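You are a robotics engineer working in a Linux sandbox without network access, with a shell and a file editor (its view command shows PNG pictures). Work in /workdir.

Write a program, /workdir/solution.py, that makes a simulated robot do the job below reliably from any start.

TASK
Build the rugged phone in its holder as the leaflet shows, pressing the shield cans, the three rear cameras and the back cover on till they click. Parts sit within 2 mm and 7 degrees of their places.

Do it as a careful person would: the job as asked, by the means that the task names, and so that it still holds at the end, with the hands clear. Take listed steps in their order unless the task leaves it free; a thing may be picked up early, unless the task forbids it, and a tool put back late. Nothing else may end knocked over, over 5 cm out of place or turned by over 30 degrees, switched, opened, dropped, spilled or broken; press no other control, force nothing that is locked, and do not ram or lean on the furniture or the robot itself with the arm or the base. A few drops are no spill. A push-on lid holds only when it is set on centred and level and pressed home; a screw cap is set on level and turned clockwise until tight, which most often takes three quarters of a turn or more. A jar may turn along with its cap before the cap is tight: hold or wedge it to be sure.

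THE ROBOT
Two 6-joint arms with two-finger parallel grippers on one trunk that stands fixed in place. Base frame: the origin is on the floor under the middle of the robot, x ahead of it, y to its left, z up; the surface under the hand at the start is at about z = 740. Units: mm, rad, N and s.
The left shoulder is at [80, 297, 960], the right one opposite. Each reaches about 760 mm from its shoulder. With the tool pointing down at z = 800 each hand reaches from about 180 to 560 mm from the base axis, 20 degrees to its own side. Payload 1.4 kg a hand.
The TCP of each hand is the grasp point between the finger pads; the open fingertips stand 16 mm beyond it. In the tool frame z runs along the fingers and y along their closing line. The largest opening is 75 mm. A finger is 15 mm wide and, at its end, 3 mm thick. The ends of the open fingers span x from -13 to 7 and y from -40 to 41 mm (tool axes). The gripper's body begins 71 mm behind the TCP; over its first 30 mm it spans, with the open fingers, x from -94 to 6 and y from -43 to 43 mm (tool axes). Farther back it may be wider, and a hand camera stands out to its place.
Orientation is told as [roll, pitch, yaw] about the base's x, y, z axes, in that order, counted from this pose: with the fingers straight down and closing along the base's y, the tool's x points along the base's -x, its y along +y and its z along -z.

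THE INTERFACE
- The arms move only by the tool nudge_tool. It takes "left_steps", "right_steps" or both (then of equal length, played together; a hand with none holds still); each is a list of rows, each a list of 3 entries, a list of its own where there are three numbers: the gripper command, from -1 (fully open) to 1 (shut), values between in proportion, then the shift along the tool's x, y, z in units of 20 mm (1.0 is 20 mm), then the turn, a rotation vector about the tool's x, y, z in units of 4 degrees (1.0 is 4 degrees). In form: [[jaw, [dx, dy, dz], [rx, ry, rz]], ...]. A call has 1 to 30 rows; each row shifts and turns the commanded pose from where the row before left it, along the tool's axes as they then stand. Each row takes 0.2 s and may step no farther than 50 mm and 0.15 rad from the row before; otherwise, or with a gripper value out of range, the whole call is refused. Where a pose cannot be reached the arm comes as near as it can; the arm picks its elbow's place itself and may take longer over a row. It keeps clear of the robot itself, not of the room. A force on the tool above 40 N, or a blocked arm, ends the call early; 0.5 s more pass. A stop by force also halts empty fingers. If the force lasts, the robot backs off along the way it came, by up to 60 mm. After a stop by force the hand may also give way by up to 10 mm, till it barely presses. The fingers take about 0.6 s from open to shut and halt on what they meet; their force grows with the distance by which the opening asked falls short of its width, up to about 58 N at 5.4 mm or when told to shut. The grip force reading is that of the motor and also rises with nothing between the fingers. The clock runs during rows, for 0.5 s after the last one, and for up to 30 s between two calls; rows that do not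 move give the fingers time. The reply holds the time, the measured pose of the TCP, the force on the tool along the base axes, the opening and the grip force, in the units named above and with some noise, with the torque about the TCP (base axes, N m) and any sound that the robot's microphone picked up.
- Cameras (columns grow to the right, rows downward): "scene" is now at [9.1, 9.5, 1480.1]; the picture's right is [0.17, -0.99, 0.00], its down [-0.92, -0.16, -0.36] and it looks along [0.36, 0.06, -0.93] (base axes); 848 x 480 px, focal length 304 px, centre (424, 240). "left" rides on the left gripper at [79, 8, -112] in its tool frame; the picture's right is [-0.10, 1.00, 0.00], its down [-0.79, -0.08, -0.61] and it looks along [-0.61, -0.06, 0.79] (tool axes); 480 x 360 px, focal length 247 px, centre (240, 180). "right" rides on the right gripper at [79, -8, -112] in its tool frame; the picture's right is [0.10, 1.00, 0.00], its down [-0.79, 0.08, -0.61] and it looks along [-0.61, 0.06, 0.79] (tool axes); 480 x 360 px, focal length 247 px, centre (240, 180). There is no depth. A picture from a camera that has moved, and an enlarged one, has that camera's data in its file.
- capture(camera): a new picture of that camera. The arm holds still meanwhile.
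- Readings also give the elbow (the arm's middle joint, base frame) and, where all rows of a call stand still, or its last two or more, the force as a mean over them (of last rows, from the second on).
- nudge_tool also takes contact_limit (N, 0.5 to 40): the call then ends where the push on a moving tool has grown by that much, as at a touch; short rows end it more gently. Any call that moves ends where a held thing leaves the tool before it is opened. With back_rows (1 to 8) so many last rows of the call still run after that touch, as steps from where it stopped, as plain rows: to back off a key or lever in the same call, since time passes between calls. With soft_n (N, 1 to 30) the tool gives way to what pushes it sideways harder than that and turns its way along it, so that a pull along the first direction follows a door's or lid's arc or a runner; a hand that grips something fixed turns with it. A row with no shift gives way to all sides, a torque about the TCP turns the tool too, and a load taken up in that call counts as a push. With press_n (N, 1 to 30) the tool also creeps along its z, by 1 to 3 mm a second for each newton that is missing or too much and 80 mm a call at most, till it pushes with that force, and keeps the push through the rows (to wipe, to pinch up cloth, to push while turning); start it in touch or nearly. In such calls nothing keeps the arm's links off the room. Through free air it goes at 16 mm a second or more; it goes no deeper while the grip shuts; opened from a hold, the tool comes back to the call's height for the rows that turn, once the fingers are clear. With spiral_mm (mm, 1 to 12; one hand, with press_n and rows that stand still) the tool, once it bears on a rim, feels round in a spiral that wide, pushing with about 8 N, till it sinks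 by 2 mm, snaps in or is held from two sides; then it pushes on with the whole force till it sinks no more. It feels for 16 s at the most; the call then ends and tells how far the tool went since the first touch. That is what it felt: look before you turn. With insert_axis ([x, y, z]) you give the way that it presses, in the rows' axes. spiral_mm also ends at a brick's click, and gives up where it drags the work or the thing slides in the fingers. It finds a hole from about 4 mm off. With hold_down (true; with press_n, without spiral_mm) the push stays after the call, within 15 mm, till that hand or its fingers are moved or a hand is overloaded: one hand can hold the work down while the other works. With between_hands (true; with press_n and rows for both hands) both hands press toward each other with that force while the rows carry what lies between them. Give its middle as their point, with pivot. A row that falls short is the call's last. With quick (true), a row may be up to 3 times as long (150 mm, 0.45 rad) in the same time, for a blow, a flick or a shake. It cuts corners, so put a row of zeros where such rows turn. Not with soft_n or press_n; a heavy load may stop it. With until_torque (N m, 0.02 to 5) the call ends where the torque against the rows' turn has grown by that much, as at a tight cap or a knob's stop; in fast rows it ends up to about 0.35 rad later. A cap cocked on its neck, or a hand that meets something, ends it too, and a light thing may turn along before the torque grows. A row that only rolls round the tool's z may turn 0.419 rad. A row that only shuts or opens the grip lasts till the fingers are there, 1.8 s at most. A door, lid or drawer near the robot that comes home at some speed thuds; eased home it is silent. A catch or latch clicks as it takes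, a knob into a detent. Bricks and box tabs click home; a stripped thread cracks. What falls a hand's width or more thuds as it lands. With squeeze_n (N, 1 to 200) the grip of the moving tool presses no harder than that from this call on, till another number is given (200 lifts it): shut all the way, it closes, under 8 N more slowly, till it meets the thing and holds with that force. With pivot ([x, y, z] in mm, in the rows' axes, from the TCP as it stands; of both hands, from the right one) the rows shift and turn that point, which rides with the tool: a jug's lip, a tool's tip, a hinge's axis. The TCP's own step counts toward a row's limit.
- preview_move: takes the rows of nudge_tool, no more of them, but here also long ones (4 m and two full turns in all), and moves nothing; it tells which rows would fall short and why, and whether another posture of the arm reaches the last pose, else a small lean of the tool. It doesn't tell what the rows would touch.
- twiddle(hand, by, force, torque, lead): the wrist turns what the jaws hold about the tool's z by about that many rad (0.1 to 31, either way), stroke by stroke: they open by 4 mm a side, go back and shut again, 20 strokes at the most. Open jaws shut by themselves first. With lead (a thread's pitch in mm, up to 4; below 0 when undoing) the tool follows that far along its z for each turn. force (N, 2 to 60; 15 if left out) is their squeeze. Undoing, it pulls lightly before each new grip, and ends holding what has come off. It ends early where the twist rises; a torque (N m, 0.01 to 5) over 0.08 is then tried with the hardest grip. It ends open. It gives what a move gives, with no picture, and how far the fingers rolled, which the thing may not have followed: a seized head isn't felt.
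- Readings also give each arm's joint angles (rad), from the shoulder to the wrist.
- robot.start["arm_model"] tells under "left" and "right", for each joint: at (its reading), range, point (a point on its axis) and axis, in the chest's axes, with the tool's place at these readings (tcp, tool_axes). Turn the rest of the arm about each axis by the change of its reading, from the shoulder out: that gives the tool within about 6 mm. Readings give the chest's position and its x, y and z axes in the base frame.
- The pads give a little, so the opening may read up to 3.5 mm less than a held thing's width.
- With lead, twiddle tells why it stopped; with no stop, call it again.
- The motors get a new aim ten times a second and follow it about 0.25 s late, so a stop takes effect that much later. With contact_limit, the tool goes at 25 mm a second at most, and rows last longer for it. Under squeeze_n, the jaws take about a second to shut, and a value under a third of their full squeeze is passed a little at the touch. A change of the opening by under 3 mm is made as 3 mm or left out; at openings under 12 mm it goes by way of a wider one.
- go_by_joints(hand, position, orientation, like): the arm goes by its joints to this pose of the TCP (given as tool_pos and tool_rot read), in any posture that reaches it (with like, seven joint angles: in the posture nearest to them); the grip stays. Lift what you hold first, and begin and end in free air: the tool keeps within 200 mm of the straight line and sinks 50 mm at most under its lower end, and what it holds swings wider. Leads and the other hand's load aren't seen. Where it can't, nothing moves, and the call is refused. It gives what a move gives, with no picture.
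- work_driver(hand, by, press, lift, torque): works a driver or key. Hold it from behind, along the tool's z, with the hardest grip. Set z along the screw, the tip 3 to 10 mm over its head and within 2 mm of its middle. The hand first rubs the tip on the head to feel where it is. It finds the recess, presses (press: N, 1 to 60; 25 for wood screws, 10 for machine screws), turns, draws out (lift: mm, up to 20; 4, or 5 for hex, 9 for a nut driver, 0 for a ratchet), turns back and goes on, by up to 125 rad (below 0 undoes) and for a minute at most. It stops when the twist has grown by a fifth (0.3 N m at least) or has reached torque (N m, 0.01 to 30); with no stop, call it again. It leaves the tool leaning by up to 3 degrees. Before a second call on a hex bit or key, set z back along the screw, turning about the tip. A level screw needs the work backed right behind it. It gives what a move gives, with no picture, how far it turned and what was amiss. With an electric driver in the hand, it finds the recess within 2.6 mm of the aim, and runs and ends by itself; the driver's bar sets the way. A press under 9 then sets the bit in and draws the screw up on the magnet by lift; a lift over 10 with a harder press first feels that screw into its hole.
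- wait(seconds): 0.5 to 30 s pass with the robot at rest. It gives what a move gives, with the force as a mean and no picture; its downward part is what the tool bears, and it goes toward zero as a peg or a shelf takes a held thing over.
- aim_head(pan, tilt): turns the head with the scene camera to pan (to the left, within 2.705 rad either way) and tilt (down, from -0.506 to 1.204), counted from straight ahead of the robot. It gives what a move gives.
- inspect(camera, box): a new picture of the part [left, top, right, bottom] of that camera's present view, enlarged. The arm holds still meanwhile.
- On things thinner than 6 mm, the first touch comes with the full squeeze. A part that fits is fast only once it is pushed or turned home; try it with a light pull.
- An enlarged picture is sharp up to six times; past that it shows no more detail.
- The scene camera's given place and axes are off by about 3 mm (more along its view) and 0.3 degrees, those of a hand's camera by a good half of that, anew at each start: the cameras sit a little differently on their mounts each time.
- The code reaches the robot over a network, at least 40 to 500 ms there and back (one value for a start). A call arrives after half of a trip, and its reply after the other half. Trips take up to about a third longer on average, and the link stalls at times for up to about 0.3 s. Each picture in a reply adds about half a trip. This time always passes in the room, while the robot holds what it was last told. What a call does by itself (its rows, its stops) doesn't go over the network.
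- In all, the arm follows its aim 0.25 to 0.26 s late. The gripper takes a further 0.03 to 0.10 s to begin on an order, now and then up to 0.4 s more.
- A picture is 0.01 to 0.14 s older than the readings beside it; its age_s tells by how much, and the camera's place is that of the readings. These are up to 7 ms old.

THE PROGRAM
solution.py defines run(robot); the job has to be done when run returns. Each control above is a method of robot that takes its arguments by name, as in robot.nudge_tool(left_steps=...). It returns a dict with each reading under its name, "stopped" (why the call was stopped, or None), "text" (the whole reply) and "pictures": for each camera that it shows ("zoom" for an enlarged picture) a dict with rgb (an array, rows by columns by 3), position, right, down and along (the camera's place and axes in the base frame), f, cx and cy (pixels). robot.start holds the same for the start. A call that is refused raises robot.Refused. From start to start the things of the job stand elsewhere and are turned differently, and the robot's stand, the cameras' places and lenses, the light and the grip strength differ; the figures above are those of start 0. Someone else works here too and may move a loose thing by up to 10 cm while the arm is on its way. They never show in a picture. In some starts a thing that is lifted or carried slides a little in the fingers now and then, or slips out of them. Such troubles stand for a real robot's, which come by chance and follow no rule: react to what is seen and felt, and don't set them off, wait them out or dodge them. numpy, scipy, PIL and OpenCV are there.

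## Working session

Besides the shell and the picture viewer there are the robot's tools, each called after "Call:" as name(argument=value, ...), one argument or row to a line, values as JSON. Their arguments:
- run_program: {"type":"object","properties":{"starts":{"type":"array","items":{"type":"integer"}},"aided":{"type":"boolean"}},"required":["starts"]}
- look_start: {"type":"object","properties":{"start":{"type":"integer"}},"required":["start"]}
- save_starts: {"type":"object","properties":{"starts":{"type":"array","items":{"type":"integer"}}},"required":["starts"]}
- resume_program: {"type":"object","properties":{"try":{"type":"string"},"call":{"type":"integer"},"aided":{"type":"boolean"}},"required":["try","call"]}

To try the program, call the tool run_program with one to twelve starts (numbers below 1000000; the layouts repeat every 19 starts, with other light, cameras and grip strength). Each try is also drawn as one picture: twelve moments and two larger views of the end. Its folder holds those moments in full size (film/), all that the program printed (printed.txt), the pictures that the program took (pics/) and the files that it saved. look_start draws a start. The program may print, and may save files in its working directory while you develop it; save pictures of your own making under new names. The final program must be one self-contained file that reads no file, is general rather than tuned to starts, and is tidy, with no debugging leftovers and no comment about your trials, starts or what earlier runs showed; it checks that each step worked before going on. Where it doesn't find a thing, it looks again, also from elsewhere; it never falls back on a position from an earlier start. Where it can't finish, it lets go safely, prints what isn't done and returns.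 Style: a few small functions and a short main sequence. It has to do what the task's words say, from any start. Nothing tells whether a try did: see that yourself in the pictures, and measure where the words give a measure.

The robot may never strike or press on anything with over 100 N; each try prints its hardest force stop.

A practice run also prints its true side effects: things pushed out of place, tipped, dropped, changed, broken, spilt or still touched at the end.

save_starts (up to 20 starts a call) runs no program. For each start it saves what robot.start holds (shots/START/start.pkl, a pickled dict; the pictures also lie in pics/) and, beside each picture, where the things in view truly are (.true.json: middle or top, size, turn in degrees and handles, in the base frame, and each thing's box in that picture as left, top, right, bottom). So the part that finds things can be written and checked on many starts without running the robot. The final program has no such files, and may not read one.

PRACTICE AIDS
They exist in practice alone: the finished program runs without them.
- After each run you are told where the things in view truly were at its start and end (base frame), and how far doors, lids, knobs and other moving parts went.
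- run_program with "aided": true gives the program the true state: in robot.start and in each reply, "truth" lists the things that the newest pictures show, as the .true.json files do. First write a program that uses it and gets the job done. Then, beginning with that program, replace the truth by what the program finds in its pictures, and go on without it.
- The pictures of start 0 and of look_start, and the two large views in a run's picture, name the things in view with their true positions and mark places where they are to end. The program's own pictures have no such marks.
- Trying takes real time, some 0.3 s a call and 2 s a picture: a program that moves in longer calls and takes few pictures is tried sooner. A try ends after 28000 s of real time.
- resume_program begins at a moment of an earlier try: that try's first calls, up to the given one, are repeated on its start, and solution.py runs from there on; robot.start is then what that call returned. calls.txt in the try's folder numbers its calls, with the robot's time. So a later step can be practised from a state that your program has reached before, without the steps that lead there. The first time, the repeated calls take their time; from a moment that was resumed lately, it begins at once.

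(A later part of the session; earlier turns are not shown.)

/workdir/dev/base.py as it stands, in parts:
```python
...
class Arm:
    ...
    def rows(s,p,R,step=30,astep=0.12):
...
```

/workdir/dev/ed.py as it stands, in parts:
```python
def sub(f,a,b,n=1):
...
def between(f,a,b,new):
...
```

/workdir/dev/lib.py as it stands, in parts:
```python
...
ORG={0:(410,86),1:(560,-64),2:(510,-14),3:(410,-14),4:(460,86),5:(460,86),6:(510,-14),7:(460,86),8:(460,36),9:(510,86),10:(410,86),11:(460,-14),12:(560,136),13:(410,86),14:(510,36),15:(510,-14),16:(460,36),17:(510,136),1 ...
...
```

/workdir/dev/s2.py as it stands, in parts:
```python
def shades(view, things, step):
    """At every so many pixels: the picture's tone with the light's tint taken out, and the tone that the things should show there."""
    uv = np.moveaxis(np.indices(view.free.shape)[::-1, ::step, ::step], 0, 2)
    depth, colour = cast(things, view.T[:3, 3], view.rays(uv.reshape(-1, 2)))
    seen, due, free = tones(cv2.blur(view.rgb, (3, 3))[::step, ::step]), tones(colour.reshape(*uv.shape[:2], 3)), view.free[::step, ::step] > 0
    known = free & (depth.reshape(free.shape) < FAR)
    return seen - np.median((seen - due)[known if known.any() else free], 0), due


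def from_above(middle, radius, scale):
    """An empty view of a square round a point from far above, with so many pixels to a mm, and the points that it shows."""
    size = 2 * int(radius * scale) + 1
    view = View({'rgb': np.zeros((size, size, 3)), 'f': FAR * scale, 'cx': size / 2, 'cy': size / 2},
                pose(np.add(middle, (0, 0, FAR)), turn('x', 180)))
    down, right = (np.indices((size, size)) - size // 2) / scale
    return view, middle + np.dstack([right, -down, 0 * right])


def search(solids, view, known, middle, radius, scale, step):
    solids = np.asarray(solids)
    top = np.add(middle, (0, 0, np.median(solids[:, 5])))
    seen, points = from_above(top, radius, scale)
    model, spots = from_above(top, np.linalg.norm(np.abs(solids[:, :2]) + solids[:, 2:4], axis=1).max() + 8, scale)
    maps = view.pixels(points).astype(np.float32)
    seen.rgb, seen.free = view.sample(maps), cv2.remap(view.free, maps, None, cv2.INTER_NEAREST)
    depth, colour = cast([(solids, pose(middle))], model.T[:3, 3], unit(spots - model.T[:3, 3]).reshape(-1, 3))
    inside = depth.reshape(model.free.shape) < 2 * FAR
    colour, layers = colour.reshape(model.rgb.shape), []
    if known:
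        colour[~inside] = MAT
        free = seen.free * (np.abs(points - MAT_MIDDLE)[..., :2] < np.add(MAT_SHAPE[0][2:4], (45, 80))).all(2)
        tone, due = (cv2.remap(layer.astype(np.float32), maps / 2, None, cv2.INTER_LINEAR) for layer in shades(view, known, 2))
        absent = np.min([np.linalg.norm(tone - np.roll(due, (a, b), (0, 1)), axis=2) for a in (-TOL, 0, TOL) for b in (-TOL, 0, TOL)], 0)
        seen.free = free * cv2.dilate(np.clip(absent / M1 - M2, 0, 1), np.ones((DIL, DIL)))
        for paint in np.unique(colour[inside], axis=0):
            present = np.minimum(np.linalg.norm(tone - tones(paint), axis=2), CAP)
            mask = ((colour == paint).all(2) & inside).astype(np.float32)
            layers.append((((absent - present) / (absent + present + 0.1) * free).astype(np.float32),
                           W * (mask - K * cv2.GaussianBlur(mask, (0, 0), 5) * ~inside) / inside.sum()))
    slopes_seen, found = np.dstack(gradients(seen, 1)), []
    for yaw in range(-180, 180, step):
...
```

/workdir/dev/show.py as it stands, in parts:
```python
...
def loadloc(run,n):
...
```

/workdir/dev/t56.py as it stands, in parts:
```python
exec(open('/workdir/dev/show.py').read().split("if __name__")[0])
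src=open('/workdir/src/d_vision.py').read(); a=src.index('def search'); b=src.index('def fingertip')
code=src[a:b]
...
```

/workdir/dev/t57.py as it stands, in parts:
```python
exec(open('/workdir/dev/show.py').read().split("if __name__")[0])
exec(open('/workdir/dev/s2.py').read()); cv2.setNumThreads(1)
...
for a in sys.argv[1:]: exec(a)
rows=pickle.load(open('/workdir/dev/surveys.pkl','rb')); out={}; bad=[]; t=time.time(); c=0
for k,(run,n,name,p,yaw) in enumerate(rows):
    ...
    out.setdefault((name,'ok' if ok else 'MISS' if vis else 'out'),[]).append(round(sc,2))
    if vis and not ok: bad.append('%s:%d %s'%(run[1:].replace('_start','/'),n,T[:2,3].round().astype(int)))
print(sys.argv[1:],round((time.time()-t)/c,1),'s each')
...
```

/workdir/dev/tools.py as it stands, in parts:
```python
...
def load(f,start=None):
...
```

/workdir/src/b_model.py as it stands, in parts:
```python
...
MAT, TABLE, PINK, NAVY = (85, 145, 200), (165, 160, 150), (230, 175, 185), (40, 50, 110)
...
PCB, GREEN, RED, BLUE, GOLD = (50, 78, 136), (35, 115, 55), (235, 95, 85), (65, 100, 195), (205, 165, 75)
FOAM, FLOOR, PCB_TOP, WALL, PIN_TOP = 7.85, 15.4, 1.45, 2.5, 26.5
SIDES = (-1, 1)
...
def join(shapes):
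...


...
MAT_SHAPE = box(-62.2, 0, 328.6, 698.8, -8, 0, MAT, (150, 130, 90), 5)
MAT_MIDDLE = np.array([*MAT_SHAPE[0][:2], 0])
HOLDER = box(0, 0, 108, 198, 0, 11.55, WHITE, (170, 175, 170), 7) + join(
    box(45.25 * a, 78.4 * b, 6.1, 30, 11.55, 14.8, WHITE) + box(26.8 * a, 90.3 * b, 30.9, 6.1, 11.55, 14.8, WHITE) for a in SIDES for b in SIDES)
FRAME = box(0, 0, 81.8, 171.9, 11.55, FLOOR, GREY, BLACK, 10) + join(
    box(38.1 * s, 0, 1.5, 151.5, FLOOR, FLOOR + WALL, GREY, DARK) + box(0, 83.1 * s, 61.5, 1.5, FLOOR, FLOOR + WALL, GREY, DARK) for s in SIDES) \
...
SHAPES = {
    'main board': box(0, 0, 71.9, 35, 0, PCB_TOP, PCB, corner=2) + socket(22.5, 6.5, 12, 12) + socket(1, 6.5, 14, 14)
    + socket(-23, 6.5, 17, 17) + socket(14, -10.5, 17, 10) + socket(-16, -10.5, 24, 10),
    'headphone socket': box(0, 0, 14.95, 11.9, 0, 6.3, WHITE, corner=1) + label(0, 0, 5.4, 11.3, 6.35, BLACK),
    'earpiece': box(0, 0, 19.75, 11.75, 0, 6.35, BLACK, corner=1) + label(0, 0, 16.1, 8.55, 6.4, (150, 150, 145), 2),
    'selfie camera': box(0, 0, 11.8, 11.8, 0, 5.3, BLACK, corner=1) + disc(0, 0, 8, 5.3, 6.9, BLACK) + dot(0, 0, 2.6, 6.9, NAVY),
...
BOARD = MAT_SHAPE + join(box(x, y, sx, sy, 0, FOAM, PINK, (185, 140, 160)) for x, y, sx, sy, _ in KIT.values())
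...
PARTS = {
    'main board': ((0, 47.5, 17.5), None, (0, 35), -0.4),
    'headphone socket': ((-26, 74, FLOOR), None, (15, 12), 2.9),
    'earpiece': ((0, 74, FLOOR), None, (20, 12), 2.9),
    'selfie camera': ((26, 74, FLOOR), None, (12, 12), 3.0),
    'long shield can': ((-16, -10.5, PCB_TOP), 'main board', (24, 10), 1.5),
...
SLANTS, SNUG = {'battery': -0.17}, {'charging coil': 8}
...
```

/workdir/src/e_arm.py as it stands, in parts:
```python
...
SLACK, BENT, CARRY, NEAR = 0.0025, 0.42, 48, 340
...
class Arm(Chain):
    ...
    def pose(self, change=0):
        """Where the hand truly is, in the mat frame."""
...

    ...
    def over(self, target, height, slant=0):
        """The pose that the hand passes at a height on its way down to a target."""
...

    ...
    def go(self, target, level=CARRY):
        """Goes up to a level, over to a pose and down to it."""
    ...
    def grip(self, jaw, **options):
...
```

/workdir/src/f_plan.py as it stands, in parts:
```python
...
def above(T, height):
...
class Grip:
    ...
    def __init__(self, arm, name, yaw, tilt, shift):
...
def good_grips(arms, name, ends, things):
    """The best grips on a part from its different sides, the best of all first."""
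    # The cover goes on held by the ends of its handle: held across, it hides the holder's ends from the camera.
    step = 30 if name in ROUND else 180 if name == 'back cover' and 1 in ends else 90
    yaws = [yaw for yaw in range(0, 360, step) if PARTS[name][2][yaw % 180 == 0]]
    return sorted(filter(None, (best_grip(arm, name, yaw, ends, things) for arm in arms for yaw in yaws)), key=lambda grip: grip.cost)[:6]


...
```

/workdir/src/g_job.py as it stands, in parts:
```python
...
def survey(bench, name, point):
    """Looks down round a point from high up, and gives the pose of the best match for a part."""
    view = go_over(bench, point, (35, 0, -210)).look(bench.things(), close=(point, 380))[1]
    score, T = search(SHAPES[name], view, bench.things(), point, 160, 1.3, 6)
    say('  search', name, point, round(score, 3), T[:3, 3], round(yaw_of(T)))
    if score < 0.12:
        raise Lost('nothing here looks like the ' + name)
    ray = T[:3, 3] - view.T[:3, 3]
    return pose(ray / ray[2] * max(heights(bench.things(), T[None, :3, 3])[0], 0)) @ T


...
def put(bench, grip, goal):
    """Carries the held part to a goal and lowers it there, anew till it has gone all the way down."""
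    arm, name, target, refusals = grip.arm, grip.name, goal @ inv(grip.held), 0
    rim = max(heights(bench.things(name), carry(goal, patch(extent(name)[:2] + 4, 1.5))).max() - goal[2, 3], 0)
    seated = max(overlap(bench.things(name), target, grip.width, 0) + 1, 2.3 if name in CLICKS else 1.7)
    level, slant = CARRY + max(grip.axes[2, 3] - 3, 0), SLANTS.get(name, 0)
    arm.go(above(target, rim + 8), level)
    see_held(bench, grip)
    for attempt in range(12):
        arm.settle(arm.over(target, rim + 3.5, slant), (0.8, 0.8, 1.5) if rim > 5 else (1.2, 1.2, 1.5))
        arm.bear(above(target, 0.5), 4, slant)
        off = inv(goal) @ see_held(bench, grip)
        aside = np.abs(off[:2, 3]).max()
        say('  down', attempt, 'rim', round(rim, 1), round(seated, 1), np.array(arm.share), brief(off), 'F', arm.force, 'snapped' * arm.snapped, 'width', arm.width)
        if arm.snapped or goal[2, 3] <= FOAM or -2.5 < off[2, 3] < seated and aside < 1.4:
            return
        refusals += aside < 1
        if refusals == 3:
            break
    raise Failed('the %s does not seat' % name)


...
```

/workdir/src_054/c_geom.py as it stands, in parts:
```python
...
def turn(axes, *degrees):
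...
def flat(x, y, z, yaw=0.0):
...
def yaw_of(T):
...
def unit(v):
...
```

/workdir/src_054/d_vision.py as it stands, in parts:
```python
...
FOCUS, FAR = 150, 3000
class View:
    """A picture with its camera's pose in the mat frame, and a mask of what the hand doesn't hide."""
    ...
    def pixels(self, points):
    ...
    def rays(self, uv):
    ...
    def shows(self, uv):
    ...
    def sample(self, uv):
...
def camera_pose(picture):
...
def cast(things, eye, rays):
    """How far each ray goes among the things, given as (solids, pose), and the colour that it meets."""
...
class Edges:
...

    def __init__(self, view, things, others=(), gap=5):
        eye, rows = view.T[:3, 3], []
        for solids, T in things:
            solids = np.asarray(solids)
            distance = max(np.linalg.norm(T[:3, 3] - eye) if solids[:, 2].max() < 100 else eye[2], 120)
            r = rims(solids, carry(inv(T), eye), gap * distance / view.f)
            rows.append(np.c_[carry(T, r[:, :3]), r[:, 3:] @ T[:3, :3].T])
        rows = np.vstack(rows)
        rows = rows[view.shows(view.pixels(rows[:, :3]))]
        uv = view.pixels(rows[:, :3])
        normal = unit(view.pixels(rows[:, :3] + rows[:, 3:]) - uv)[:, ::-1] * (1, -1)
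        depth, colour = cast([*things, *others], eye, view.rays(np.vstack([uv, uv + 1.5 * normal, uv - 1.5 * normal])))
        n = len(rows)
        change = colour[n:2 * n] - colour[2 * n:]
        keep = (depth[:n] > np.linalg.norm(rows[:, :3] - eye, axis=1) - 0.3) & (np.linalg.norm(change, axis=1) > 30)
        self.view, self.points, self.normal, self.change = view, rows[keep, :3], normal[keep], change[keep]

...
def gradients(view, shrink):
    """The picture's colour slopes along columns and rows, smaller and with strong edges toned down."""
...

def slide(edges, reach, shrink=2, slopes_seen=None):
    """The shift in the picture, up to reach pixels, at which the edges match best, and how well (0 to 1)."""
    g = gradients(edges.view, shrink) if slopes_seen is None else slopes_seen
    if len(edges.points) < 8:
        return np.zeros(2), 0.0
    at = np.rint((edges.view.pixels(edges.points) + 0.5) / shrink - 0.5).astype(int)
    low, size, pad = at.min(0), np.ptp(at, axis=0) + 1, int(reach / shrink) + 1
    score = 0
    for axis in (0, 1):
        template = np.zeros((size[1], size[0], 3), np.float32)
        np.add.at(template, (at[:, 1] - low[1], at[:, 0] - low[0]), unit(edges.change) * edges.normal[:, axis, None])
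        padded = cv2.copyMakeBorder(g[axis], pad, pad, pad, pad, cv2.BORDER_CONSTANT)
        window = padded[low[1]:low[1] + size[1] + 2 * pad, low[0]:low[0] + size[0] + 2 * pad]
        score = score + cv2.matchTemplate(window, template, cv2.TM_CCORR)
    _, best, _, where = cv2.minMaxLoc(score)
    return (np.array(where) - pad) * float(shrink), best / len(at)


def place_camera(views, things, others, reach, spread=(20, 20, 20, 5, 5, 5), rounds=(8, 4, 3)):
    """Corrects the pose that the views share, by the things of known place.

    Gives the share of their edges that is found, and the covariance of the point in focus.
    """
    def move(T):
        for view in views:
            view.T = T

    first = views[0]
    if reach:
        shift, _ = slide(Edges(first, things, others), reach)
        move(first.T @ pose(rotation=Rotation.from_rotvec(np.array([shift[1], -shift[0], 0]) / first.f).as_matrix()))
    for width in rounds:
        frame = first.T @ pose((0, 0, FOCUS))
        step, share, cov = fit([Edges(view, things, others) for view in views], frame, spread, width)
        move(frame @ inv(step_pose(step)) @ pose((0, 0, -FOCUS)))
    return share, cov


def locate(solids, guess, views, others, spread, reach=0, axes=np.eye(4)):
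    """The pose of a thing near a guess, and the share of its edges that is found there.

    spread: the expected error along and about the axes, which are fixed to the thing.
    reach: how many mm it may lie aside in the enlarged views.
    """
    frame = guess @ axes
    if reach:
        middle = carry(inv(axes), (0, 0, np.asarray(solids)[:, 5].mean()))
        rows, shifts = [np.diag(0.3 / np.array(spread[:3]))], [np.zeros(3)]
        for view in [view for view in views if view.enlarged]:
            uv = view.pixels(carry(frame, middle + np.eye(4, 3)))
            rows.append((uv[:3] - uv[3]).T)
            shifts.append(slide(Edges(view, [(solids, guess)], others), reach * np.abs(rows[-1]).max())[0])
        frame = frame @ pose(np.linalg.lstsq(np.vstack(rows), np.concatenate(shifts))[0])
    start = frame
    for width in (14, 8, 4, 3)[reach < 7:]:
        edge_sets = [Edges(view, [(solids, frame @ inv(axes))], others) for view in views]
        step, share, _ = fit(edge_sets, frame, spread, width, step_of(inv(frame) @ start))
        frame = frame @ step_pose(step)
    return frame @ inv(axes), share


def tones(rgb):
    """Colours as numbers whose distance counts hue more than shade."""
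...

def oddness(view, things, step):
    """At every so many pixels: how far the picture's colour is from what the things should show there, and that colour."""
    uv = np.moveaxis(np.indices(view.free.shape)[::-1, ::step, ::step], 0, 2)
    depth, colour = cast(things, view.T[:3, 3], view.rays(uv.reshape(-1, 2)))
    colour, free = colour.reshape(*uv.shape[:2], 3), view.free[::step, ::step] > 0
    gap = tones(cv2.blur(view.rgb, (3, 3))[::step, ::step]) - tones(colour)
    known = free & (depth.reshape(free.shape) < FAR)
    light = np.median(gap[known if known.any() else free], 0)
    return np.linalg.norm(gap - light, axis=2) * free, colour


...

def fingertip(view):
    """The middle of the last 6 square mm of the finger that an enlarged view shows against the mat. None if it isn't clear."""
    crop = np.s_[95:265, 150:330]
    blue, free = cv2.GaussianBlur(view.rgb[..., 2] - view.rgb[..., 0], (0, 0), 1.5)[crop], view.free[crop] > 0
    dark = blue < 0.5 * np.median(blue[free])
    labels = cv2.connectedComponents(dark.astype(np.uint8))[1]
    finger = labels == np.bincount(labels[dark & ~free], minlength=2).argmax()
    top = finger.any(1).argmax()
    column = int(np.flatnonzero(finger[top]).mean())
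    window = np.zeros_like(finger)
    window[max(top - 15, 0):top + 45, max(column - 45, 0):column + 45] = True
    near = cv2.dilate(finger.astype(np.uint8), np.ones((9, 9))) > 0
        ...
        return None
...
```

```bash
cd /workdir; cp -r src src_057; cat dev/ed.py; cat > /tmp/e1.py <<'EOF'
exec(open('/workdir/dev/ed.py').read())
between('d_vision.py','def oddness(view, things, step):','def fingertip(view):','''def shades(view, things, step):
    """At every so many pixels: the picture's tone with the light's tint taken out, and the tone that the things should show."""
    uv = np.moveaxis(np.indices(view.free.shape)[::-1, ::step, ::step], 0, 2)
    depth, colour = cast(things, view.T[:3, 3], view.rays(uv.reshape(-1, 2)))
    seen, due = tones(cv2.blur(view.rgb, (3, 3))[::step, ::step]), tones(colour.reshape(*uv.shape[:2], 3))
    free = view.free[::step, ::step] > 0
    known = free & (depth.reshape(free.shape) < FAR)
    return seen - np.median((seen - due)[known if known.any() else free], 0), due


def evidence(solids, T, views, others):
    """Whether the colours of the views speak for a thing at a pose (up to 1) or against it (down to -1)."""
    sums = np.zeros(2)
    for view in views:
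        seen, due = np.stack([shades(view, things, 5) for things in (others, [*others, (solids, T)])], 1)
        sums += np.linalg.norm(seen - due, axis=3)[:, (due[0] != due[1]).any(2) & (view.free[::5, ::5] > 0)].sum(1)
    return (sums[0] - sums[1]) / (sums.sum() + 1e-9)


def from_above(middle, radius, scale):
    """An empty view of a square round a point from far above, with so many pixels to a mm, and the points that it shows."""
    size = 2 * int(radius * scale) + 1
    view = View({'rgb': np.zeros((size, size, 3)), 'f': FAR * scale, 'cx': size / 2, 'cy': size / 2},
                pose(np.add(middle, (0, 0, FAR)), turn('x', 180)))
    down, right = (np.indices((size, size)) - size // 2) / scale
    return view, middle + np.dstack([right, -down, 0 * right])


def surprises(view, known, points):
    """At points near the mat: the picture's tone, how far it is from what the known things explain, and whether it counts."""
    maps = view.pixels(points).astype(np.float32)
    tone, due = (cv2.remap(layer.astype(np.float32), maps / 2, None, cv2.INTER_LINEAR) for layer in shades(view, known, 2))
    odd = np.min([np.linalg.norm(tone - np.roll(due, (a, b), (0, 1)), axis=2) for a in (-2, 0, 2) for b in (-2, 0, 2)], 0)
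    return tone, odd, (np.abs(points - MAT_MIDDLE)[..., :2] < np.add(MAT_SHAPE[0][2:4], (45, 80))).all(2)


def search(solids, view, known, middle, radius, scale, step):
    """The best match for a thing that lies level with a point and within a radius of it: its score and pose.

    Edges count, and where there are known things, also the colours that these don't explain. step: the degrees between the turns tried.
    """
    solids = np.asarray(solids)
    top = np.add(middle, (0, 0, np.median(solids[:, 5])))
    seen, points = from_above(top, radius, scale)
    maps = view.pixels(points).astype(np.float32)
    seen.rgb, seen.free = view.sample(maps), cv2.remap(view.free, maps, None, cv2.INTER_NEAREST)
    model, spots = from_above(top, np.linalg.norm(np.abs(solids[:, :2]) + solids[:, 2:4], axis=1).max() + 8, scale)
    depth, colour = cast([(solids, pose(middle))], model.T[:3, 3], unit(spots - model.T[:3, 3]).reshape(-1, 3))
    inside, colour, layers, found = depth.reshape(model.free.shape) < 2 * FAR, colour.reshape(model.rgb.shape), [], []
    if known:
        colour[~inside] = MAT
        tone, odd, near = surprises(view, known, points)
        for paint in np.unique(colour[inside], axis=0):
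            off, mask = np.linalg.norm(tone - tones(paint), axis=2), np.float32((colour == paint).all(2) & inside)
            layers.append((np.float32((odd - off) / (odd + off + 0.1) * seen.free * near),
                           (mask - 0.6 * cv2.GaussianBlur(mask, (0, 0), 5) * ~inside) / inside.sum()))
        seen.free = seen.free * near * cv2.dilate(np.clip(odd / 0.12 - 0.9, 0, 1), np.ones((7, 7)))
    slopes_seen = cv2.split(np.dstack(gradients(seen, 1)))
    for yaw in range(-180, 180, step):
        warp = cv2.getRotationMatrix2D(model.centre, yaw, 1)
        model.rgb, *masks = (cv2.warpAffine(np.float32(picture), warp, inside.shape, borderMode=cv2.BORDER_REPLICATE)
                             for picture in (colour, *(mask for _, mask in layers)))
        slopes_due = np.dstack(gradients(model, 1))
        pairs = zip([*slopes_seen, *(layer for layer, _ in layers)], [*cv2.split(slopes_due / (slopes_due ** 2).sum()), *masks])
        _, score, _, (u, v) = cv2.minMaxLoc(sum(cv2.filter2D(layer, -1, mask, borderType=cv2.BORDER_CONSTANT) for layer, mask in pairs))
        found.append((score, flat(*points[v, u, :2], middle[2], yaw)))
    return max(found, key=lambda match: match[0])


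''')
sub('d_vision.py','def slide(edges, reach, shrink=2, slopes_seen=None):','def slide(edges, reach, shrink=2):')
sub('d_vision.py','''best, and how well (0 to 1)."""
    g = gradients(edges.view, shrink) if slopes_seen is None else slopes_seen
    if len(edges.points) < 8:
        return np.zeros(2), 0.0
''','''best."""
    if len(edges.points) < 8:
        return np.zeros(2)
    g = gradients(edges.view, shrink)
''')
sub('d_vision.py','''    _, best, _, where = cv2.minMaxLoc(score)
    return (np.array(where) - pad) * float(shrink), best / len(at)''','''    return (np.array(cv2.minMaxLoc(score)[3]) - pad) * float(shrink)''')
sub('d_vision.py','shift, _ = slide(','shift = slide(')
sub('d_vision.py','reach * np.abs(rows[-1]).max())[0])','reach * np.abs(rows[-1]).max()))')
sub('d_vision.py','def __init__(self, view, things, others=(), gap=5):','def __init__(self, view, things, others=()):')
sub('d_vision.py','gap * distance / view.f','5 * distance / view.f')
sub('b_model.py',"'main board': ((0, 47.5, 17.5), None, (0, 35), -0.4),","'main board': ((0, 47.5, 17.5), None, (72, 35), -0.4),")
sub('b_model.py',"FOAM, FLOOR, PCB_TOP, WALL, PIN_TOP = 7.85, 15.4, 1.45, 2.5, 26.5","FOAM, FLOOR, PCB_TOP, WALL = 7.85, 15.4, 1.45, 2.5")
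sub('f_plan.py',"for yaw in range(0, 360, step) if PARTS[name][2][yaw % 180 == 0]]","XXX") if 0 else None
EOF
python3 /tmp/e1.py; grep -n "PIN_TOP" -r src dev/*.py | head; sed -n 1,30p dev/show.py
```

```text
def sub(f,a,b,n=1):
    s=open('/workdir/src/'+f).read(); assert s.count(a)>=1,(f,a); assert n!=1 or s.count(a)==1,(f,a,s.count(a)); open('/workdir/src/'+f,'w').write(s.replace(a,b))
def between(f,a,b,new):
    s=open('/workdir/src/'+f).read(); i=s.index(a); j=s.index(b,i) if b else len(s); open('/workdir/src/'+f,'w').write(s[:i]+new+s[j:])
dev/g_old.py:88:    rim = PIN_TOP - goal[2, 3] if name in ON_PINS else WALL
# usage: show.py run n1 n2 ... : draws the located part in the saved views
import os
exec(open('/workdir/dev/lib.py').read())
def loadloc(run,n):
    d=pickle.load(open(glob.glob('/workdir/runs/%s/loc%03d.pkl'%(run if '_' in run else run+'*',int(n)))[0],'rb')); vs=[]
    for v in d['views']:
        w=View(dict(rgb=cv2.imdecode(v['jpg'],1),f=v['f'],cx=v['centre'][0]+.5,cy=v['centre'][1]+.5),v['T'],v.get('enlarged',v['f']>300)); w.free=cv2.imdecode(v['free'],0); vs.append(w)
    d['views']=vs; return d
if __name__=='__main__':
    ims=[]; a=sys.argv[2:]; wide='-w' in a; plain='-p' in a; env='-e' in a
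    for n in [x for x in a if x[0]!='-']:
        d=loadloc(sys.argv[1],n)
        for v in d['views'] if wide else d['views'][-1:]:
            es=[] if plain else [Edges(v,[(SHAPES[d['name'][0]],d['T'])],d['others'])]+([Edges(v,d['others'],[(SHAPES[d['name'][0]],d['T'])])] if env else [])
            im=draw(v,es,s=float(os.environ.get('S',560))/v.rgb.shape[1]); cv2.putText(im,'%s %s %.2f'%(n,d['name'][0],d.get('share',0)),(5,18),0,.6,(0,255,255),2); ims.append(im)
    sheet(ims,min(len(ims),2 if len(ims)<5 else 3),'/workdir/v/a.png')
```

```bash
cd /workdir; cat dev/lib.py; cat > dev/t58.py <<'EOF'
# regression of search() on the saved surveys; argv: part (0/1) of the set
exec(open('/workdir/dev/show.py').read().split("if __name__")[0])
if len(sys.argv)>2: exec(open('/workdir/%s/d_vision.py'%sys.argv[2]).read())
cv2.setNumThreads(1)
rows=pickle.load(open('/workdir/dev/surveys.pkl','rb')); res=[]; t=time.time()
for k,(run,n,name,p,yaw) in enumerate(rows):
    d=loadloc(run,n); v=d['views'][0]; s=SHAPES[name]
    vis=v.shows(v.pixels(p[None]))[0] and np.abs(p-d['args'][0])[:2].max()<150
    sc,T=search(s,v,d['others'],*d['args'])
    ray=p-v.T[:3,3]; pp=p-ray/ray[2]*p[2]
    err=np.linalg.norm((T[:3,3]-pp)[:2]); dy=(yaw_of(T)-yaw+90)%180-90; ok=bool(err<9 and abs(dy)<20)
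    res.append((run,n,name,'ok' if ok else 'MISS' if vis else 'out',sc,err,dy))
pickle.dump(res,open('/tmp/%s.pkl'%sys.argv[1],'wb'))
print(sys.argv[1:],round((time.time()-t)/len(res),1),'s each')
for k in sorted({r[2:4] for r in res}):
    a=[r[4] for r in res if r[2:4]==k]; print(k,len(a),np.percentile(a,(0,10,50,90,100)))
print('; '.join('%s:%d %s'%(r[0][1:].replace('_start','/'),r[1],r[2][-7:]) for r in res if r[3]=='MISS'))
EOF
(OMP_NUM_THREADS=1 timeout 570 python3 dev/t58.py new > /tmp/new.txt 2>&1 &  OMP_NUM_THREADS=1 timeout 570 python3 dev/t58.py old src_057 > /tmp/old.txt 2>&1; wait); cat /tmp/new.txt /tmp/old.txt; python3 -c "
import pickle;print(len(pickle.load(open('/workdir/dev/surveys.pkl','rb'))))"
```

```text
import glob,json,pickle,os,sys,time
for f in sorted(glob.glob('/workdir/src/[a-x]_*.py')): exec(compile(open(f).read(),f,'exec'))
np.set_printoptions(precision=2,suppress=True,linewidth=160)
ORG={0:(410,86),1:(560,-64),2:(510,-14),3:(410,-14),4:(460,86),5:(460,86),6:(510,-14),7:(460,86),8:(460,36),9:(510,86),10:(410,86),11:(460,-14),12:(560,136),13:(410,86),14:(510,36),15:(510,-14),16:(460,36),17:(510,136),18:(510,86)}
def loadpic(f):
    f=f.replace('.png','').replace('.json','')
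    c=json.load(open(f+'.json')); c['rgb']=cv2.imread(f+'.png')[...,::-1].copy(); return c
def loadview(f,start):
    c=loadpic(f); v=View(c,pose(-np.array([*ORG[start%19],748.]))@camera_pose(c)); v.name=f; return v
def kit_things(skip=()):
    return [(BOARD,np.eye(4)),(HOLDER,np.eye(4)),(FRAME,np.eye(4))]+[(SHAPES[n],flat(k[0],k[1],FOAM,k[4])) for n,k in KIT.items() if n in SHAPES and n not in skip and n!='camera bracket']
def draw(view,edges,s=2,reach=3):
    im=cv2.resize(view.rgb.astype(np.uint8)[...,::-1],None,fx=s,fy=s,interpolation=cv2.INTER_CUBIC)
    m=cv2.resize(view.free,im.shape[1::-1],interpolation=cv2.INTER_NEAREST)==0
    im[m]=im[m]//2+np.array([60,0,60],np.uint8)
    for e in edges:
        if not len(e.points): continue
        f,st=peaks(e.responses(reach),np.zeros(len(e.points)),1.0)
        for p,ok in zip(view.pixels(e.points),(st>.35)&(abs(f)<1.2)):
            cv2.circle(im,tuple(np.rint(((p+.5)*s-.5)*16).astype(int)),16,(0,255,0) if ok else (0,0,255),-1,cv2.LINE_AA,4)
    return im
def sheet(ims,cols,out):
    h=max(i.shape[0] for i in ims); w=max(i.shape[1] for i in ims)
    M=np.zeros((-(-len(ims)//cols)*h,cols*w,3),np.uint8)
    for k,i in enumerate(ims): M[k//cols*h:k//cols*h+i.shape[0],k%cols*w:k%cols*w+i.shape[1]]=i
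    cv2.imwrite(out,M)
def rectify(v,T,x0,x1,y0,y1,s=8,grid=5,gain=1.):
    # picture right = +x, up = +y in the frame T
    xs=np.arange(x0,x1,1/s)+.5/s; ys=np.arange(y1,y0,-1/s)-.5/s
    P=np.stack(np.broadcast_arrays(xs[None,:],ys[:,None],0.),-1)
    im=np.clip(v.sample(v.pixels(carry(T,P)))*gain,0,255).astype(np.uint8)[...,::-1].copy()
    for x in range(int(np.ceil(x0/grid))*grid,int(x1)+1,grid):
        for y in range(int(np.ceil(y0/grid))*grid,int(y1)+1,grid):
            cv2.circle(im,(int((x-x0)*s),int((y1-y)*s)),1,(0,255,0) if x%10 or y%10 else (0,0,255),-1)
        if x%10==0: cv2.putText(im,str(x),(int((x-x0)*s)-8,12),0,0.4,(0,255,255),1)
    for y in range(int(np.ceil(y0/10))*10,int(y1)+1,10): cv2.putText(im,str(y),(0,int((y1-y)*s)+4),0,0.4,(0,255,255),1)
    return im
def say(*a):
    if VERBOSE: print(*a)
VERBOSE=True
def brief(T):
    s=step_of(T); return '%s %s'%(s[:3],np.degrees(s[3:]).round(1))
['new'] 3.2 s each
('back cover', 'MISS') 1 [1.33 1.33 1.33 1.33 1.33]
('back cover', 'ok') 39 [0.84 0.92 1.27 1.39 1.44]
('battery', 'ok') 3 [1.14 1.15 1.21 1.24 1.25]
('camera bracket', 'MISS') 2 [0.74 0.75 0.8  0.85 0.86]
('camera bracket', 'ok') 54 [0.33 0.5  0.83 1.19 1.26]
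('camera bracket', 'out') 29 [0.1  0.13 0.2  0.34 0.36]
('charge port board', 'MISS') 6 [0.33 0.36 0.47 0.58 0.58]
('charge port board', 'ok') 9 [0.46 0.48 0.59 0.91 0.92]
('charge port board', 'out') 12 [0.15 0.19 0.29 0.34 0.36]
('charging coil', 'ok') 2 [0.86 0.87 0.94 1.02 1.03]
('far antenna strip', 'ok') 1 [0.64 0.64 0.64 0.64 0.64]
('main board', 'ok') 3 [0.2  0.27 0.54 0.65 0.68]
('port guard', 'MISS') 1 [0.61 0.61 0.61 0.61 0.61]
('port guard', 'ok') 5 [0.71 0.73 0.79 1.55 1.55]
('port guard', 'out') 6 [0.2  0.22 0.32 0.41 0.43]
48/47:3 k cover; 56/61:10 bracket; 56/66:10 bracket; 57/4:97 t board; 57/4:103 t board; 57/4:109 t board; 57/8:74 t board; 57/8:80 t board; 57/8:86 t board; 57/8:142 t guard
['old', 'src_057'] 2.6 s each
('back cover', 'MISS') 1 [0.56 0.56 0.56 0.56 0.56]
('back cover', 'ok') 39 [0.32 0.38 0.51 0.61 0.66]
('battery', 'ok') 3 [0.48 0.49 0.52 0.54 0.54]
('camera bracket', 'MISS') 4 [0.13 0.13 0.15 0.23 0.26]
('camera bracket', 'ok') 48 [0.14 0.18 0.28 0.45 0.49]
('camera bracket', 'out') 33 [0.11 0.12 0.15 0.19 0.21]
('charge port board', 'MISS') 14 [0.19 0.2  0.26 0.29 0.34]
('charge port board', 'ok') 1 [0.14 0.14 0.14 0.14 0.14]
('charge port board', 'out') 12 [0.05 0.16 0.28 0.29 0.31]
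('charging coil', 'ok') 2 [0.29 0.3  0.32 0.35 0.35]
('far antenna strip', 'ok') 1 [0.44 0.44 0.44 0.44 0.44]
('main board', 'ok') 3 [0.13 0.14 0.19 0.21 0.22]
('port guard', 'MISS') 3 [0.24 0.28 0.43 0.48 0.49]
('port guard', 'ok') 3 [0.37 0.45 0.76 0.78 0.78]
('port guard', 'out') 6 [0.19 0.2  0.24 0.34 0.36]
48/47:3 k cover; 55/33:10 bracket; 55/33:16 bracket; 56/61:10 bracket; 56/66:10 bracket; 56/74:92 t board; 56/74:98 t board; 56/74:104 t board; 56/74:110 t board; 56/74:116 t board; 57/4:97 t board; 57/4:103 t board; 57/4:109 t board; 57/4:116 t board; 57/8:74 t board; 57/8:80 t board; 57/8:86 t board; 57/8:87 t board; 57/8:93 t board; 57/8:130 t guard; 57/8:136 t guard; 57/8:142 t guard
173
```

```bash
cd /workdir; python3 -c "
import pickle
for r in pickle.load(open('/tmp/new.pkl','rb')):
    if r[3]=='MISS': print(r)"; ls shots | wc -l; ls shots/0; cat > dev/t59.py <<'EOF'
exec(open('/workdir/dev/lib.py').read()); cv2.setNumThreads(1)
S=sorted(int(x) for x in os.listdir('/workdir/shots') if x.isdigit())[int(sys.argv[1])::2]
for s in S:
    st=pickle.load(open('/workdir/shots/%d/start.pkl'%s,'rb')); out=[]
    for cam,lean in (('scene',.1),('left',4),('right',4)):
        if cam!='scene' and s>12: continue
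        p=st['pictures'][cam]; v=View(p,camera_pose(p)); t=time.time()
        sc,g=search(BOARD+HOLDER+FRAME,v,[],(480,0,748),420,.3,3)
        m,sh=locate(BOARD+HOLDER+FRAME,g,[v],[],(10,10,1,lean,lean,2))
        out.append('%s %.2f %s %d -> %s %.1f %.2f (%.0fs)'%(cam,sc,(g[:2,3]-ORG[s%19]).round(),yaw_of(g),(m[:2,3]-ORG[s%19]).round(1),yaw_of(m),sh,time.time()-t))
    print(s,' | '.join(out),flush=True)
EOF
(OMP_NUM_THREADS=1 timeout 550 python3 dev/t59.py 0 > /tmp/a.txt 2>&1 & OMP_NUM_THREADS=1 timeout 550 python3 dev/t59.py 1 > /tmp/b.txt 2>&1; wait); sort -n /tmp/a.txt /tmp/b.txt
```

```text
('048_start47', 3, 'back cover', 'MISS', 1.3260173797607422, np.float64(42.18362258399027), np.float64(-4.299999999999997))
('056_start61', 10, 'camera bracket', 'MISS', 0.8575611710548401, np.float64(29.622515218207436), np.float64(7.799999999999983))
('056_start66', 10, 'camera bracket', 'MISS', 0.7421665787696838, np.float64(87.75362179245445), np.float64(-0.19999999999998863))
('057_start4', 97, 'charge port board', 'MISS', 0.38996922969818115, np.float64(32.93710119123985), np.float64(89.0))
('057_start4', 103, 'charge port board', 'MISS', 0.38469862937927246, np.float64(32.81875996921821), np.float64(89.0))
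('057_start4', 109, 'charge port board', 'MISS', 0.329250693321228, np.float64(33.507483929563264), np.float64(89.0))
('057_start8', 74, 'charge port board', 'MISS', 0.5588827729225159, np.float64(34.44765802374863), np.float64(89.0))
('057_start8', 80, 'charge port board', 'MISS', 0.5810450315475464, np.float64(33.86022434803716), np.float64(89.0))
('057_start8', 86, 'charge port board', 'MISS', 0.5774415135383606, np.float64(35.99153417880901), np.float64(89.0))
('057_start8', 142, 'port guard', 'MISS', 0.6113044023513794, np.float64(157.00544072006045), np.float64(-80.0))
19
pics
start.pkl
0 scene 0.45 [3. 1.] 0 -> [7.1 0.4] -0.0 0.64 (3s) | left 0.32 [-13.  -3.] -3 -> [-11.4  -5.2] -1.9 0.72 (4s) | right 0.29 [-27. -16.] 3 -> [-26.2 -16.2] 2.8 0.50 (4s)
1 scene 0.29 [ 0. -9.] 0 -> [ 6.2 -2.6] -0.3 0.81 (4s) | left 0.11 [-23. -16.] 0 -> [-22.3 -24.4] -1.9 0.62 (4s) | right 0.30 [-20.  17.] 3 -> [-13.   19.9] 3.6 0.57 (3s)
2 scene 0.30 [ -3. -16.] 0 -> [ 2.  -2.3] -0.1 0.82 (3s) | left 0.25 [ 7. 21.] 3 -> [10.5 17.5] 1.9 0.59 (3s) | right 0.27 [30. 24.] -6 -> [36.3 24.4] -6.1 0.36 (3s)
3 scene 0.37 [-3. -3.] 0 -> [-1.3  5.6] 0.1 0.70 (3s) | left 0.41 [  7. -23.] 0 -> [  9.4 -21.2] -1.0 0.48 (3s) | right 0.35 [-3.  4.] -3 -> [-0.9  5.1] -1.4 0.67 (3s)
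4 scene 0.32 [-3. -6.] 0 -> [ 1.1 -4.1] 0.0 0.82 (3s) | left 0.26 [-27.  -6.] -3 -> [-23.5  -8.1] -2.9 0.62 (3s) | right 0.33 [-10. -13.] -3 -> [-5.8 -9.1] -2.3 0.43 (3s)
5 scene 0.36 [-7. -3.] 0 -> [-4.6 -2.2] -0.1 0.69 (3s) | left 0.35 [ 3. -3.] 3 -> [ 6.5 -2.2] 2.2 0.61 (3s) | right 0.35 [-10.  17.] 3 -> [-5.7 19.2] 3.6 0.40 (4s)
6 scene 0.42 [-17.  -6.] 0 -> [-11.2  -1.4] 0.1 0.73 (3s) | left 0.19 [-13.   1.] 0 -> [-12.8  -3.4] -1.7 0.74 (4s) | right 0.40 [0. 4.] -3 -> [5.6 6.3] -1.4 0.50 (3s)
7 scene 0.26 [-3. -6.] 0 -> [ 0.3 -1.5] 0.1 0.73 (4s) | left 0.46 [ 7. -9.] 0 -> [ 9.8 -9.9] -0.6 0.41 (4s) | right 0.25 [23. 14.] -6 -> [29.5 17. ] -4.8 0.26 (4s)
8 scene 0.41 [3. 1.] 0 -> [6.  2.2] 0.3 0.49 (4s) | left 0.29 [30. -3.] 6 -> [34.8 -1.6] 7.3 0.31 (4s) | right 0.32 [-17.  -3.] 3 -> [-14.4  -3. ] 3.0 0.50 (4s)
9 scene 0.56 [-3.  1.] 0 -> [1.3 4.3] 0.0 0.77 (4s) | left 0.22 [13. 21.] 0 -> [20.4 18.5] 1.5 0.57 (4s) | right 0.15 [-27. -36.] 3 -> [-24.4 -37.2] 2.5 0.50 (4s)
10 scene 0.47 [ 7. -3.] 0 -> [10.4 -3.3] -0.4 0.65 (4s) | left 0.38 [-13.  -6.] -3 -> [-12.1  -5.4] -3.4 0.75 (4s) | right 0.32 [-10.   1.] 0 -> [-6.5  2.4] 1.0 0.59 (4s)
11 scene 0.30 [-10. -29.] 0 -> [-1.9 -8.9] -0.0 0.78 (4s) | left 0.33 [-17. -13.] 0 -> [-14. -14.] -0.6 0.65 (4s) | right 0.41 [-3. 21.] 0 -> [-0.4 19.1] 0.7 0.52 (4s)
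12 scene 0.62 [-3. -6.] 0 -> [ 0.2 -1.9] -0.2 0.78 (4s) | left 0.31 [ 0. -3.] 0 -> [ 6.1 -5. ] -1.0 0.35 (4s) | right 0.18 [  0. -29.] 0 -> [  5.4 -26.6] -0.5 0.55 (4s)
13 scene 0.38 [  0. -16.] 0 -> [ 2.9 -8.7] -0.2 0.70 (4s)
14 scene 0.59 [ 0. -3.] 0 -> [ 0.6 -0.4] -0.0 0.75 (4s)
15 scene 0.34 [ 3. -3.] 0 -> [6.3 0.2] -0.3 0.76 (4s)
16 scene 0.57 [-3. -9.] 0 -> [-1.8 -4.3] 0.1 0.76 (4s)
17 scene 0.33 [ 3. -9.] 0 -> [ 7.5 -3.4] -0.1 0.40 (4s)
18 scene 0.61 [-3. -3.] 0 -> [-3.1 -4.7] 0.1 0.76 (4s)
```

```bash
cd /workdir; cat > dev/t59.py <<'EOF'
exec(open('/workdir/dev/lib.py').read()); cv2.setNumThreads(1)
if len(sys.argv)>1: exec(open('/workdir/%s/d_vision.py'%sys.argv[1]).read())
S=sorted(int(x) for x in os.listdir('/workdir/shots') if x.isdigit())
for s in S:
    st=pickle.load(open('/workdir/shots/%d/start.pkl'%s,'rb')); out=[]
    for cam,lean in (('scene',.1),):
        p=st['pictures'][cam]; v=View(p,camera_pose(p)); t=time.time()
        sc,g=search(BOARD+HOLDER+FRAME,v,[],(480,0,748),420,.3,3)
        out.append('%s %.2f %s %d'%(cam,sc,(g[:2,3]-ORG[s%19]).round(),yaw_of(g)))
        for reach in (0,10):
            m,sh=locate(BOARD+HOLDER+FRAME,g,[v],[],(10,10,1,lean,lean,2),reach)
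            out.append('%s %.1f %.2f'%((m[:2,3]-ORG[s%19]).round(1),yaw_of(m),sh))
    print(s,' | '.join(out),flush=True)
EOF
(OMP_NUM_THREADS=1 timeout 550 python3 dev/t59.py > /tmp/a.txt 2>&1 & OMP_NUM_THREADS=1 timeout 550 python3 dev/t59.py src_057 > /tmp/b.txt 2>&1; wait); paste /tmp/a.txt /tmp/b.txt | column -t -s $'\t'
```

```text
bash: column: command not found
```

```bash
cd /workdir; paste /tmp/a.txt /tmp/b.txt
```

```text
0 scene 0.45 [3. 1.] 0 | [7.1 0.4] -0.0 0.64 | [7.1 0.4] -0.0 0.64	0 scene 0.41 [3. 1.] 0 | [7.1 0.4] -0.0 0.64 | [7.1 0.4] -0.0 0.64
1 scene 0.29 [ 0. -9.] 0 | [ 6.2 -2.6] -0.3 0.81 | [ 6.2 -2.6] -0.3 0.81	1 scene 0.30 [ 3. -6.] 0 | [ 6.2 -2.6] -0.3 0.81 | [ 6.3 -2.6] -0.3 0.81
2 scene 0.30 [ -3. -16.] 0 | [ 2.  -2.3] -0.1 0.82 | [ 2.  -2.3] -0.1 0.82	2 scene 0.27 [ 0. -6.] 0 | [ 2.  -2.3] -0.1 0.82 | [ 2.  -2.3] -0.1 0.82
3 scene 0.37 [-3. -3.] 0 | [-1.3  5.6] 0.1 0.70 | [-1.3  5.6] 0.1 0.70	3 scene 0.38 [-3.  4.] 0 | [-1.3  5.6] 0.1 0.70 | [-1.3  5.6] 0.1 0.70
4 scene 0.32 [-3. -6.] 0 | [ 1.1 -4.1] 0.0 0.82 | [ 1.1 -4.1] 0.0 0.82	4 scene 0.31 [ 0. -3.] 0 | [ 1.1 -4.1] 0.0 0.82 | [ 1.1 -4.1] 0.0 0.82
5 scene 0.36 [-7. -3.] 0 | [-4.6 -2.2] -0.1 0.69 | [-4.6 -2.2] -0.1 0.69	5 scene 0.35 [-3.  1.] 0 | [-4.6 -2.2] -0.1 0.69 | [-4.6 -2.2] -0.1 0.69
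6 scene 0.42 [-17.  -6.] 0 | [-11.2  -1.4] 0.1 0.73 | [-11.2  -1.4] 0.1 0.73	6 scene 0.39 [-13.  -3.] 0 | [-11.2  -1.3] 0.1 0.73 | [-11.2  -1.3] 0.1 0.73
7 scene 0.26 [-3. -6.] 0 | [ 0.3 -1.5] 0.1 0.73 | [ 0.3 -1.5] 0.1 0.73	7 scene 0.25 [0. 1.] 0 | [ 0.4 -1.5] 0.1 0.74 | [ 0.4 -1.5] 0.1 0.73
8 scene 0.41 [3. 1.] 0 | [6.  2.2] 0.3 0.49 | [6.  2.1] 0.3 0.50	8 scene 0.31 [3. 1.] 0 | [6.  2.2] 0.3 0.49 | [6.  2.1] 0.3 0.50
9 scene 0.56 [-3.  1.] 0 | [1.3 4.3] 0.0 0.77 | [1.3 4.3] 0.0 0.77	9 scene 0.48 [0. 4.] 0 | [1.3 4.3] 0.0 0.77 | [1.4 4.3] 0.0 0.77
10 scene 0.47 [ 7. -3.] 0 | [10.4 -3.3] -0.4 0.65 | [10.4 -3.3] -0.4 0.65	10 scene 0.42 [10. -3.] 0 | [10.4 -3.3] -0.4 0.65 | [10.4 -3.3] -0.4 0.65
11 scene 0.30 [-10. -29.] 0 | [-1.9 -8.9] -0.0 0.78 | [-1.9 -8.7] -0.0 0.78	11 scene 0.30 [ -7. -16.] 0 | [-1.9 -8.6] -0.0 0.78 | [-1.9 -8.6] -0.0 0.78
12 scene 0.62 [-3. -6.] 0 | [ 0.2 -1.9] -0.2 0.78 | [ 0.2 -1.9] -0.2 0.78	12 scene 0.49 [ 0. -3.] 0 | [ 0.2 -1.9] -0.2 0.78 | [ 0.2 -1.9] -0.2 0.78
13 scene 0.38 [  0. -16.] 0 | [ 2.9 -8.7] -0.2 0.70 | [ 2.9 -8.7] -0.2 0.70	13 scene 0.38 [  0. -13.] 0 | [ 2.9 -8.7] -0.2 0.70 | [ 2.9 -8.7] -0.2 0.70
14 scene 0.59 [ 0. -3.] 0 | [ 0.6 -0.4] -0.0 0.75 | [ 0.6 -0.4] -0.0 0.75	14 scene 0.49 [0. 1.] 0 | [ 0.6 -0.4] -0.0 0.75 | [ 0.6 -0.4] -0.0 0.75
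15 scene 0.34 [ 3. -3.] 0 | [6.3 0.2] -0.3 0.76 | [6.4 0.2] -0.3 0.76	15 scene 0.31 [7. 1.] 0 | [6.4 0.4] -0.3 0.76 | [6.4 0.4] -0.3 0.76
16 scene 0.57 [-3. -9.] 0 | [-1.8 -4.3] 0.1 0.76 | [-1.8 -4.4] 0.1 0.76	16 scene 0.49 [-3. -9.] 0 | [-1.8 -4.3] 0.1 0.76 | [-1.8 -4.4] 0.1 0.76
17 scene 0.33 [ 3. -9.] 0 | [ 7.5 -3.4] -0.1 0.40 | [ 7.4 -3.3] -0.1 0.40	17 scene 0.16 [ 3. -9.] 0 | [ 7.5 -3.4] -0.1 0.40 | [ 7.4 -3.3] -0.1 0.40
18 scene 0.61 [-3. -3.] 0 | [-3.1 -4.7] 0.1 0.76 | [-3.1 -4.7] 0.1 0.76	18 scene 0.52 [-3. -3.] 0 | [-3.1 -4.7] 0.1 0.76 | [-3.1 -4.7] 0.1 0.76
```

```bash
cd /workdir; cat > /tmp/e1.py <<'EOF'
exec(open('/workdir/dev/ed.py').read())
sub('d_vision.py','top = np.add(middle, (0, 0, np.median(solids[:, 5])))','top = np.add(middle, (0, 0, np.average(solids[:, 5], weights=solids[:, 2] * solids[:, 3])))')
sub('g_job.py','if score < 0.12:','if score < 0.16:')
sub('g_job.py','''    level, slant = CARRY + max(grip.axes[2, 3] - 3, 0), SLANTS.get(name, 0)
    arm.go(above(target, rim + 8), level)''','''    level, slant, hover = CARRY + max(grip.axes[2, 3] - 3, 0), SLANTS.get(name, 0), rim + max(3.5, rim / 2)
    arm.go(above(target, hover + 4.5), level)''')
sub('g_job.py','arm.over(target, rim + 3.5, slant)','arm.over(target, hover, slant)')
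EOF
python3 /tmp/e1.py; (OMP_NUM_THREADS=1 timeout 570 python3 dev/t58.py new > /tmp/new.txt 2>&1 &  OMP_NUM_THREADS=1 timeout 550 python3 dev/t59.py > /tmp/a.txt 2>&1; wait); cat /tmp/new.txt /tmp/a.txt
```

```text
['new'] 2.9 s each
('back cover', 'MISS') 1 [1.33 1.33 1.33 1.33 1.33]
('back cover', 'ok') 39 [0.85 0.92 1.27 1.38 1.44]
('battery', 'ok') 3 [1.14 1.15 1.21 1.24 1.25]
('camera bracket', 'MISS') 2 [0.74 0.75 0.8  0.85 0.86]
('camera bracket', 'ok') 54 [0.33 0.5  0.83 1.19 1.26]
('camera bracket', 'out') 29 [0.1  0.13 0.2  0.34 0.36]
('charge port board', 'MISS') 7 [0.33 0.36 0.57 0.59 0.59]
('charge port board', 'ok') 8 [0.46 0.48 0.6  0.9  0.93]
('charge port board', 'out') 12 [0.14 0.15 0.29 0.34 0.36]
('charging coil', 'ok') 2 [0.84 0.86 0.92 0.99 1.01]
('far antenna strip', 'ok') 1 [0.65 0.65 0.65 0.65 0.65]
('main board', 'ok') 3 [0.16 0.24 0.55 0.67 0.7 ]
('port guard', 'MISS') 1 [0.61 0.61 0.61 0.61 0.61]
('port guard', 'ok') 5 [0.71 0.73 0.79 1.55 1.55]
('port guard', 'out') 6 [0.2  0.22 0.32 0.41 0.44]
48/47:3 k cover; 56/61:10 bracket; 56/66:10 bracket; 56/74:98 t board; 57/4:97 t board; 57/4:103 t board; 57/4:109 t board; 57/8:74 t board; 57/8:80 t board; 57/8:86 t board; 57/8:142 t guard
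0 scene 0.46 [13.  1.] 0 | [7.1 0.4] 0.0 0.64 | [7.1 0.4] 0.0 0.64
1 scene 0.28 [ 7. -6.] 0 | [ 6.2 -2.6] -0.3 0.81 | [ 6.2 -2.6] -0.3 0.81
2 scene 0.36 [ 0. -6.] 0 | [ 2.  -2.3] -0.1 0.82 | [ 2.  -2.3] -0.1 0.82
3 scene 0.37 [ 7. 27.] 0 | [-0.7 19. ] -0.0 0.39 | [-1.2  5.9] 0.1 0.70
4 scene 0.27 [13. 24.] 3 | [ 1.2 -3.5] -0.0 0.76 | [ 1.2 -3.9] 0.0 0.82
5 scene 0.28 [ 7. 17.] 0 | [-4.5 -2.1] -0.1 0.69 | [-4.5 -2.1] -0.1 0.69
6 scene 0.36 [-10.  -3.] 0 | [-11.2  -1.3] 0.1 0.73 | [-11.2  -1.3] 0.1 0.73
7 scene 0.23 [ 0. -3.] 0 | [ 0.4 -1.5] 0.1 0.73 | [ 0.4 -1.5] 0.1 0.73
8 scene 0.38 [10.  1.] 0 | [6.1 2.1] 0.2 0.49 | [6.1 2.2] 0.3 0.49
9 scene 0.53 [3. 7.] 0 | [1.4 4.4] 0.0 0.77 | [1.4 4.4] 0.0 0.77
10 scene 0.49 [17. -3.] 0 | [10.5 -3.3] -0.4 0.65 | [10.5 -3.3] -0.4 0.65
11 scene 0.33 [ -3. -13.] 0 | [-1.9 -8.6] -0.0 0.78 | [-1.9 -8.6] -0.0 0.78
12 scene 0.59 [3. 1.] 0 | [ 0.3 -1.9] -0.2 0.78 | [ 0.3 -1.9] -0.2 0.78
13 scene 0.38 [10.  7.] 0 | [ 3.  -8.4] -0.2 0.70 | [ 3.1 -8.4] -0.2 0.70
14 scene 0.62 [3. 1.] 0 | [ 0.6 -0.4] -0.0 0.75 | [ 0.6 -0.4] -0.0 0.75
15 scene 0.33 [20. 24.] 0 | [6.9 1.3] -0.3 0.75 | [6.9 1.3] -0.3 0.75
16 scene 0.55 [0. 1.] 0 | [-1.8 -4.3] 0.1 0.76 | [-1.8 -4.2] 0.1 0.76
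17 scene 0.34 [10. -3.] 0 | [ 7.5 -3.3] -0.1 0.41 | [ 7.5 -3.3] -0.1 0.40
18 scene 0.60 [ 0. -9.] 0 | [-3.1 -4.7] 0.1 0.76 | [-3.1 -4.7] 0.1 0.76
```

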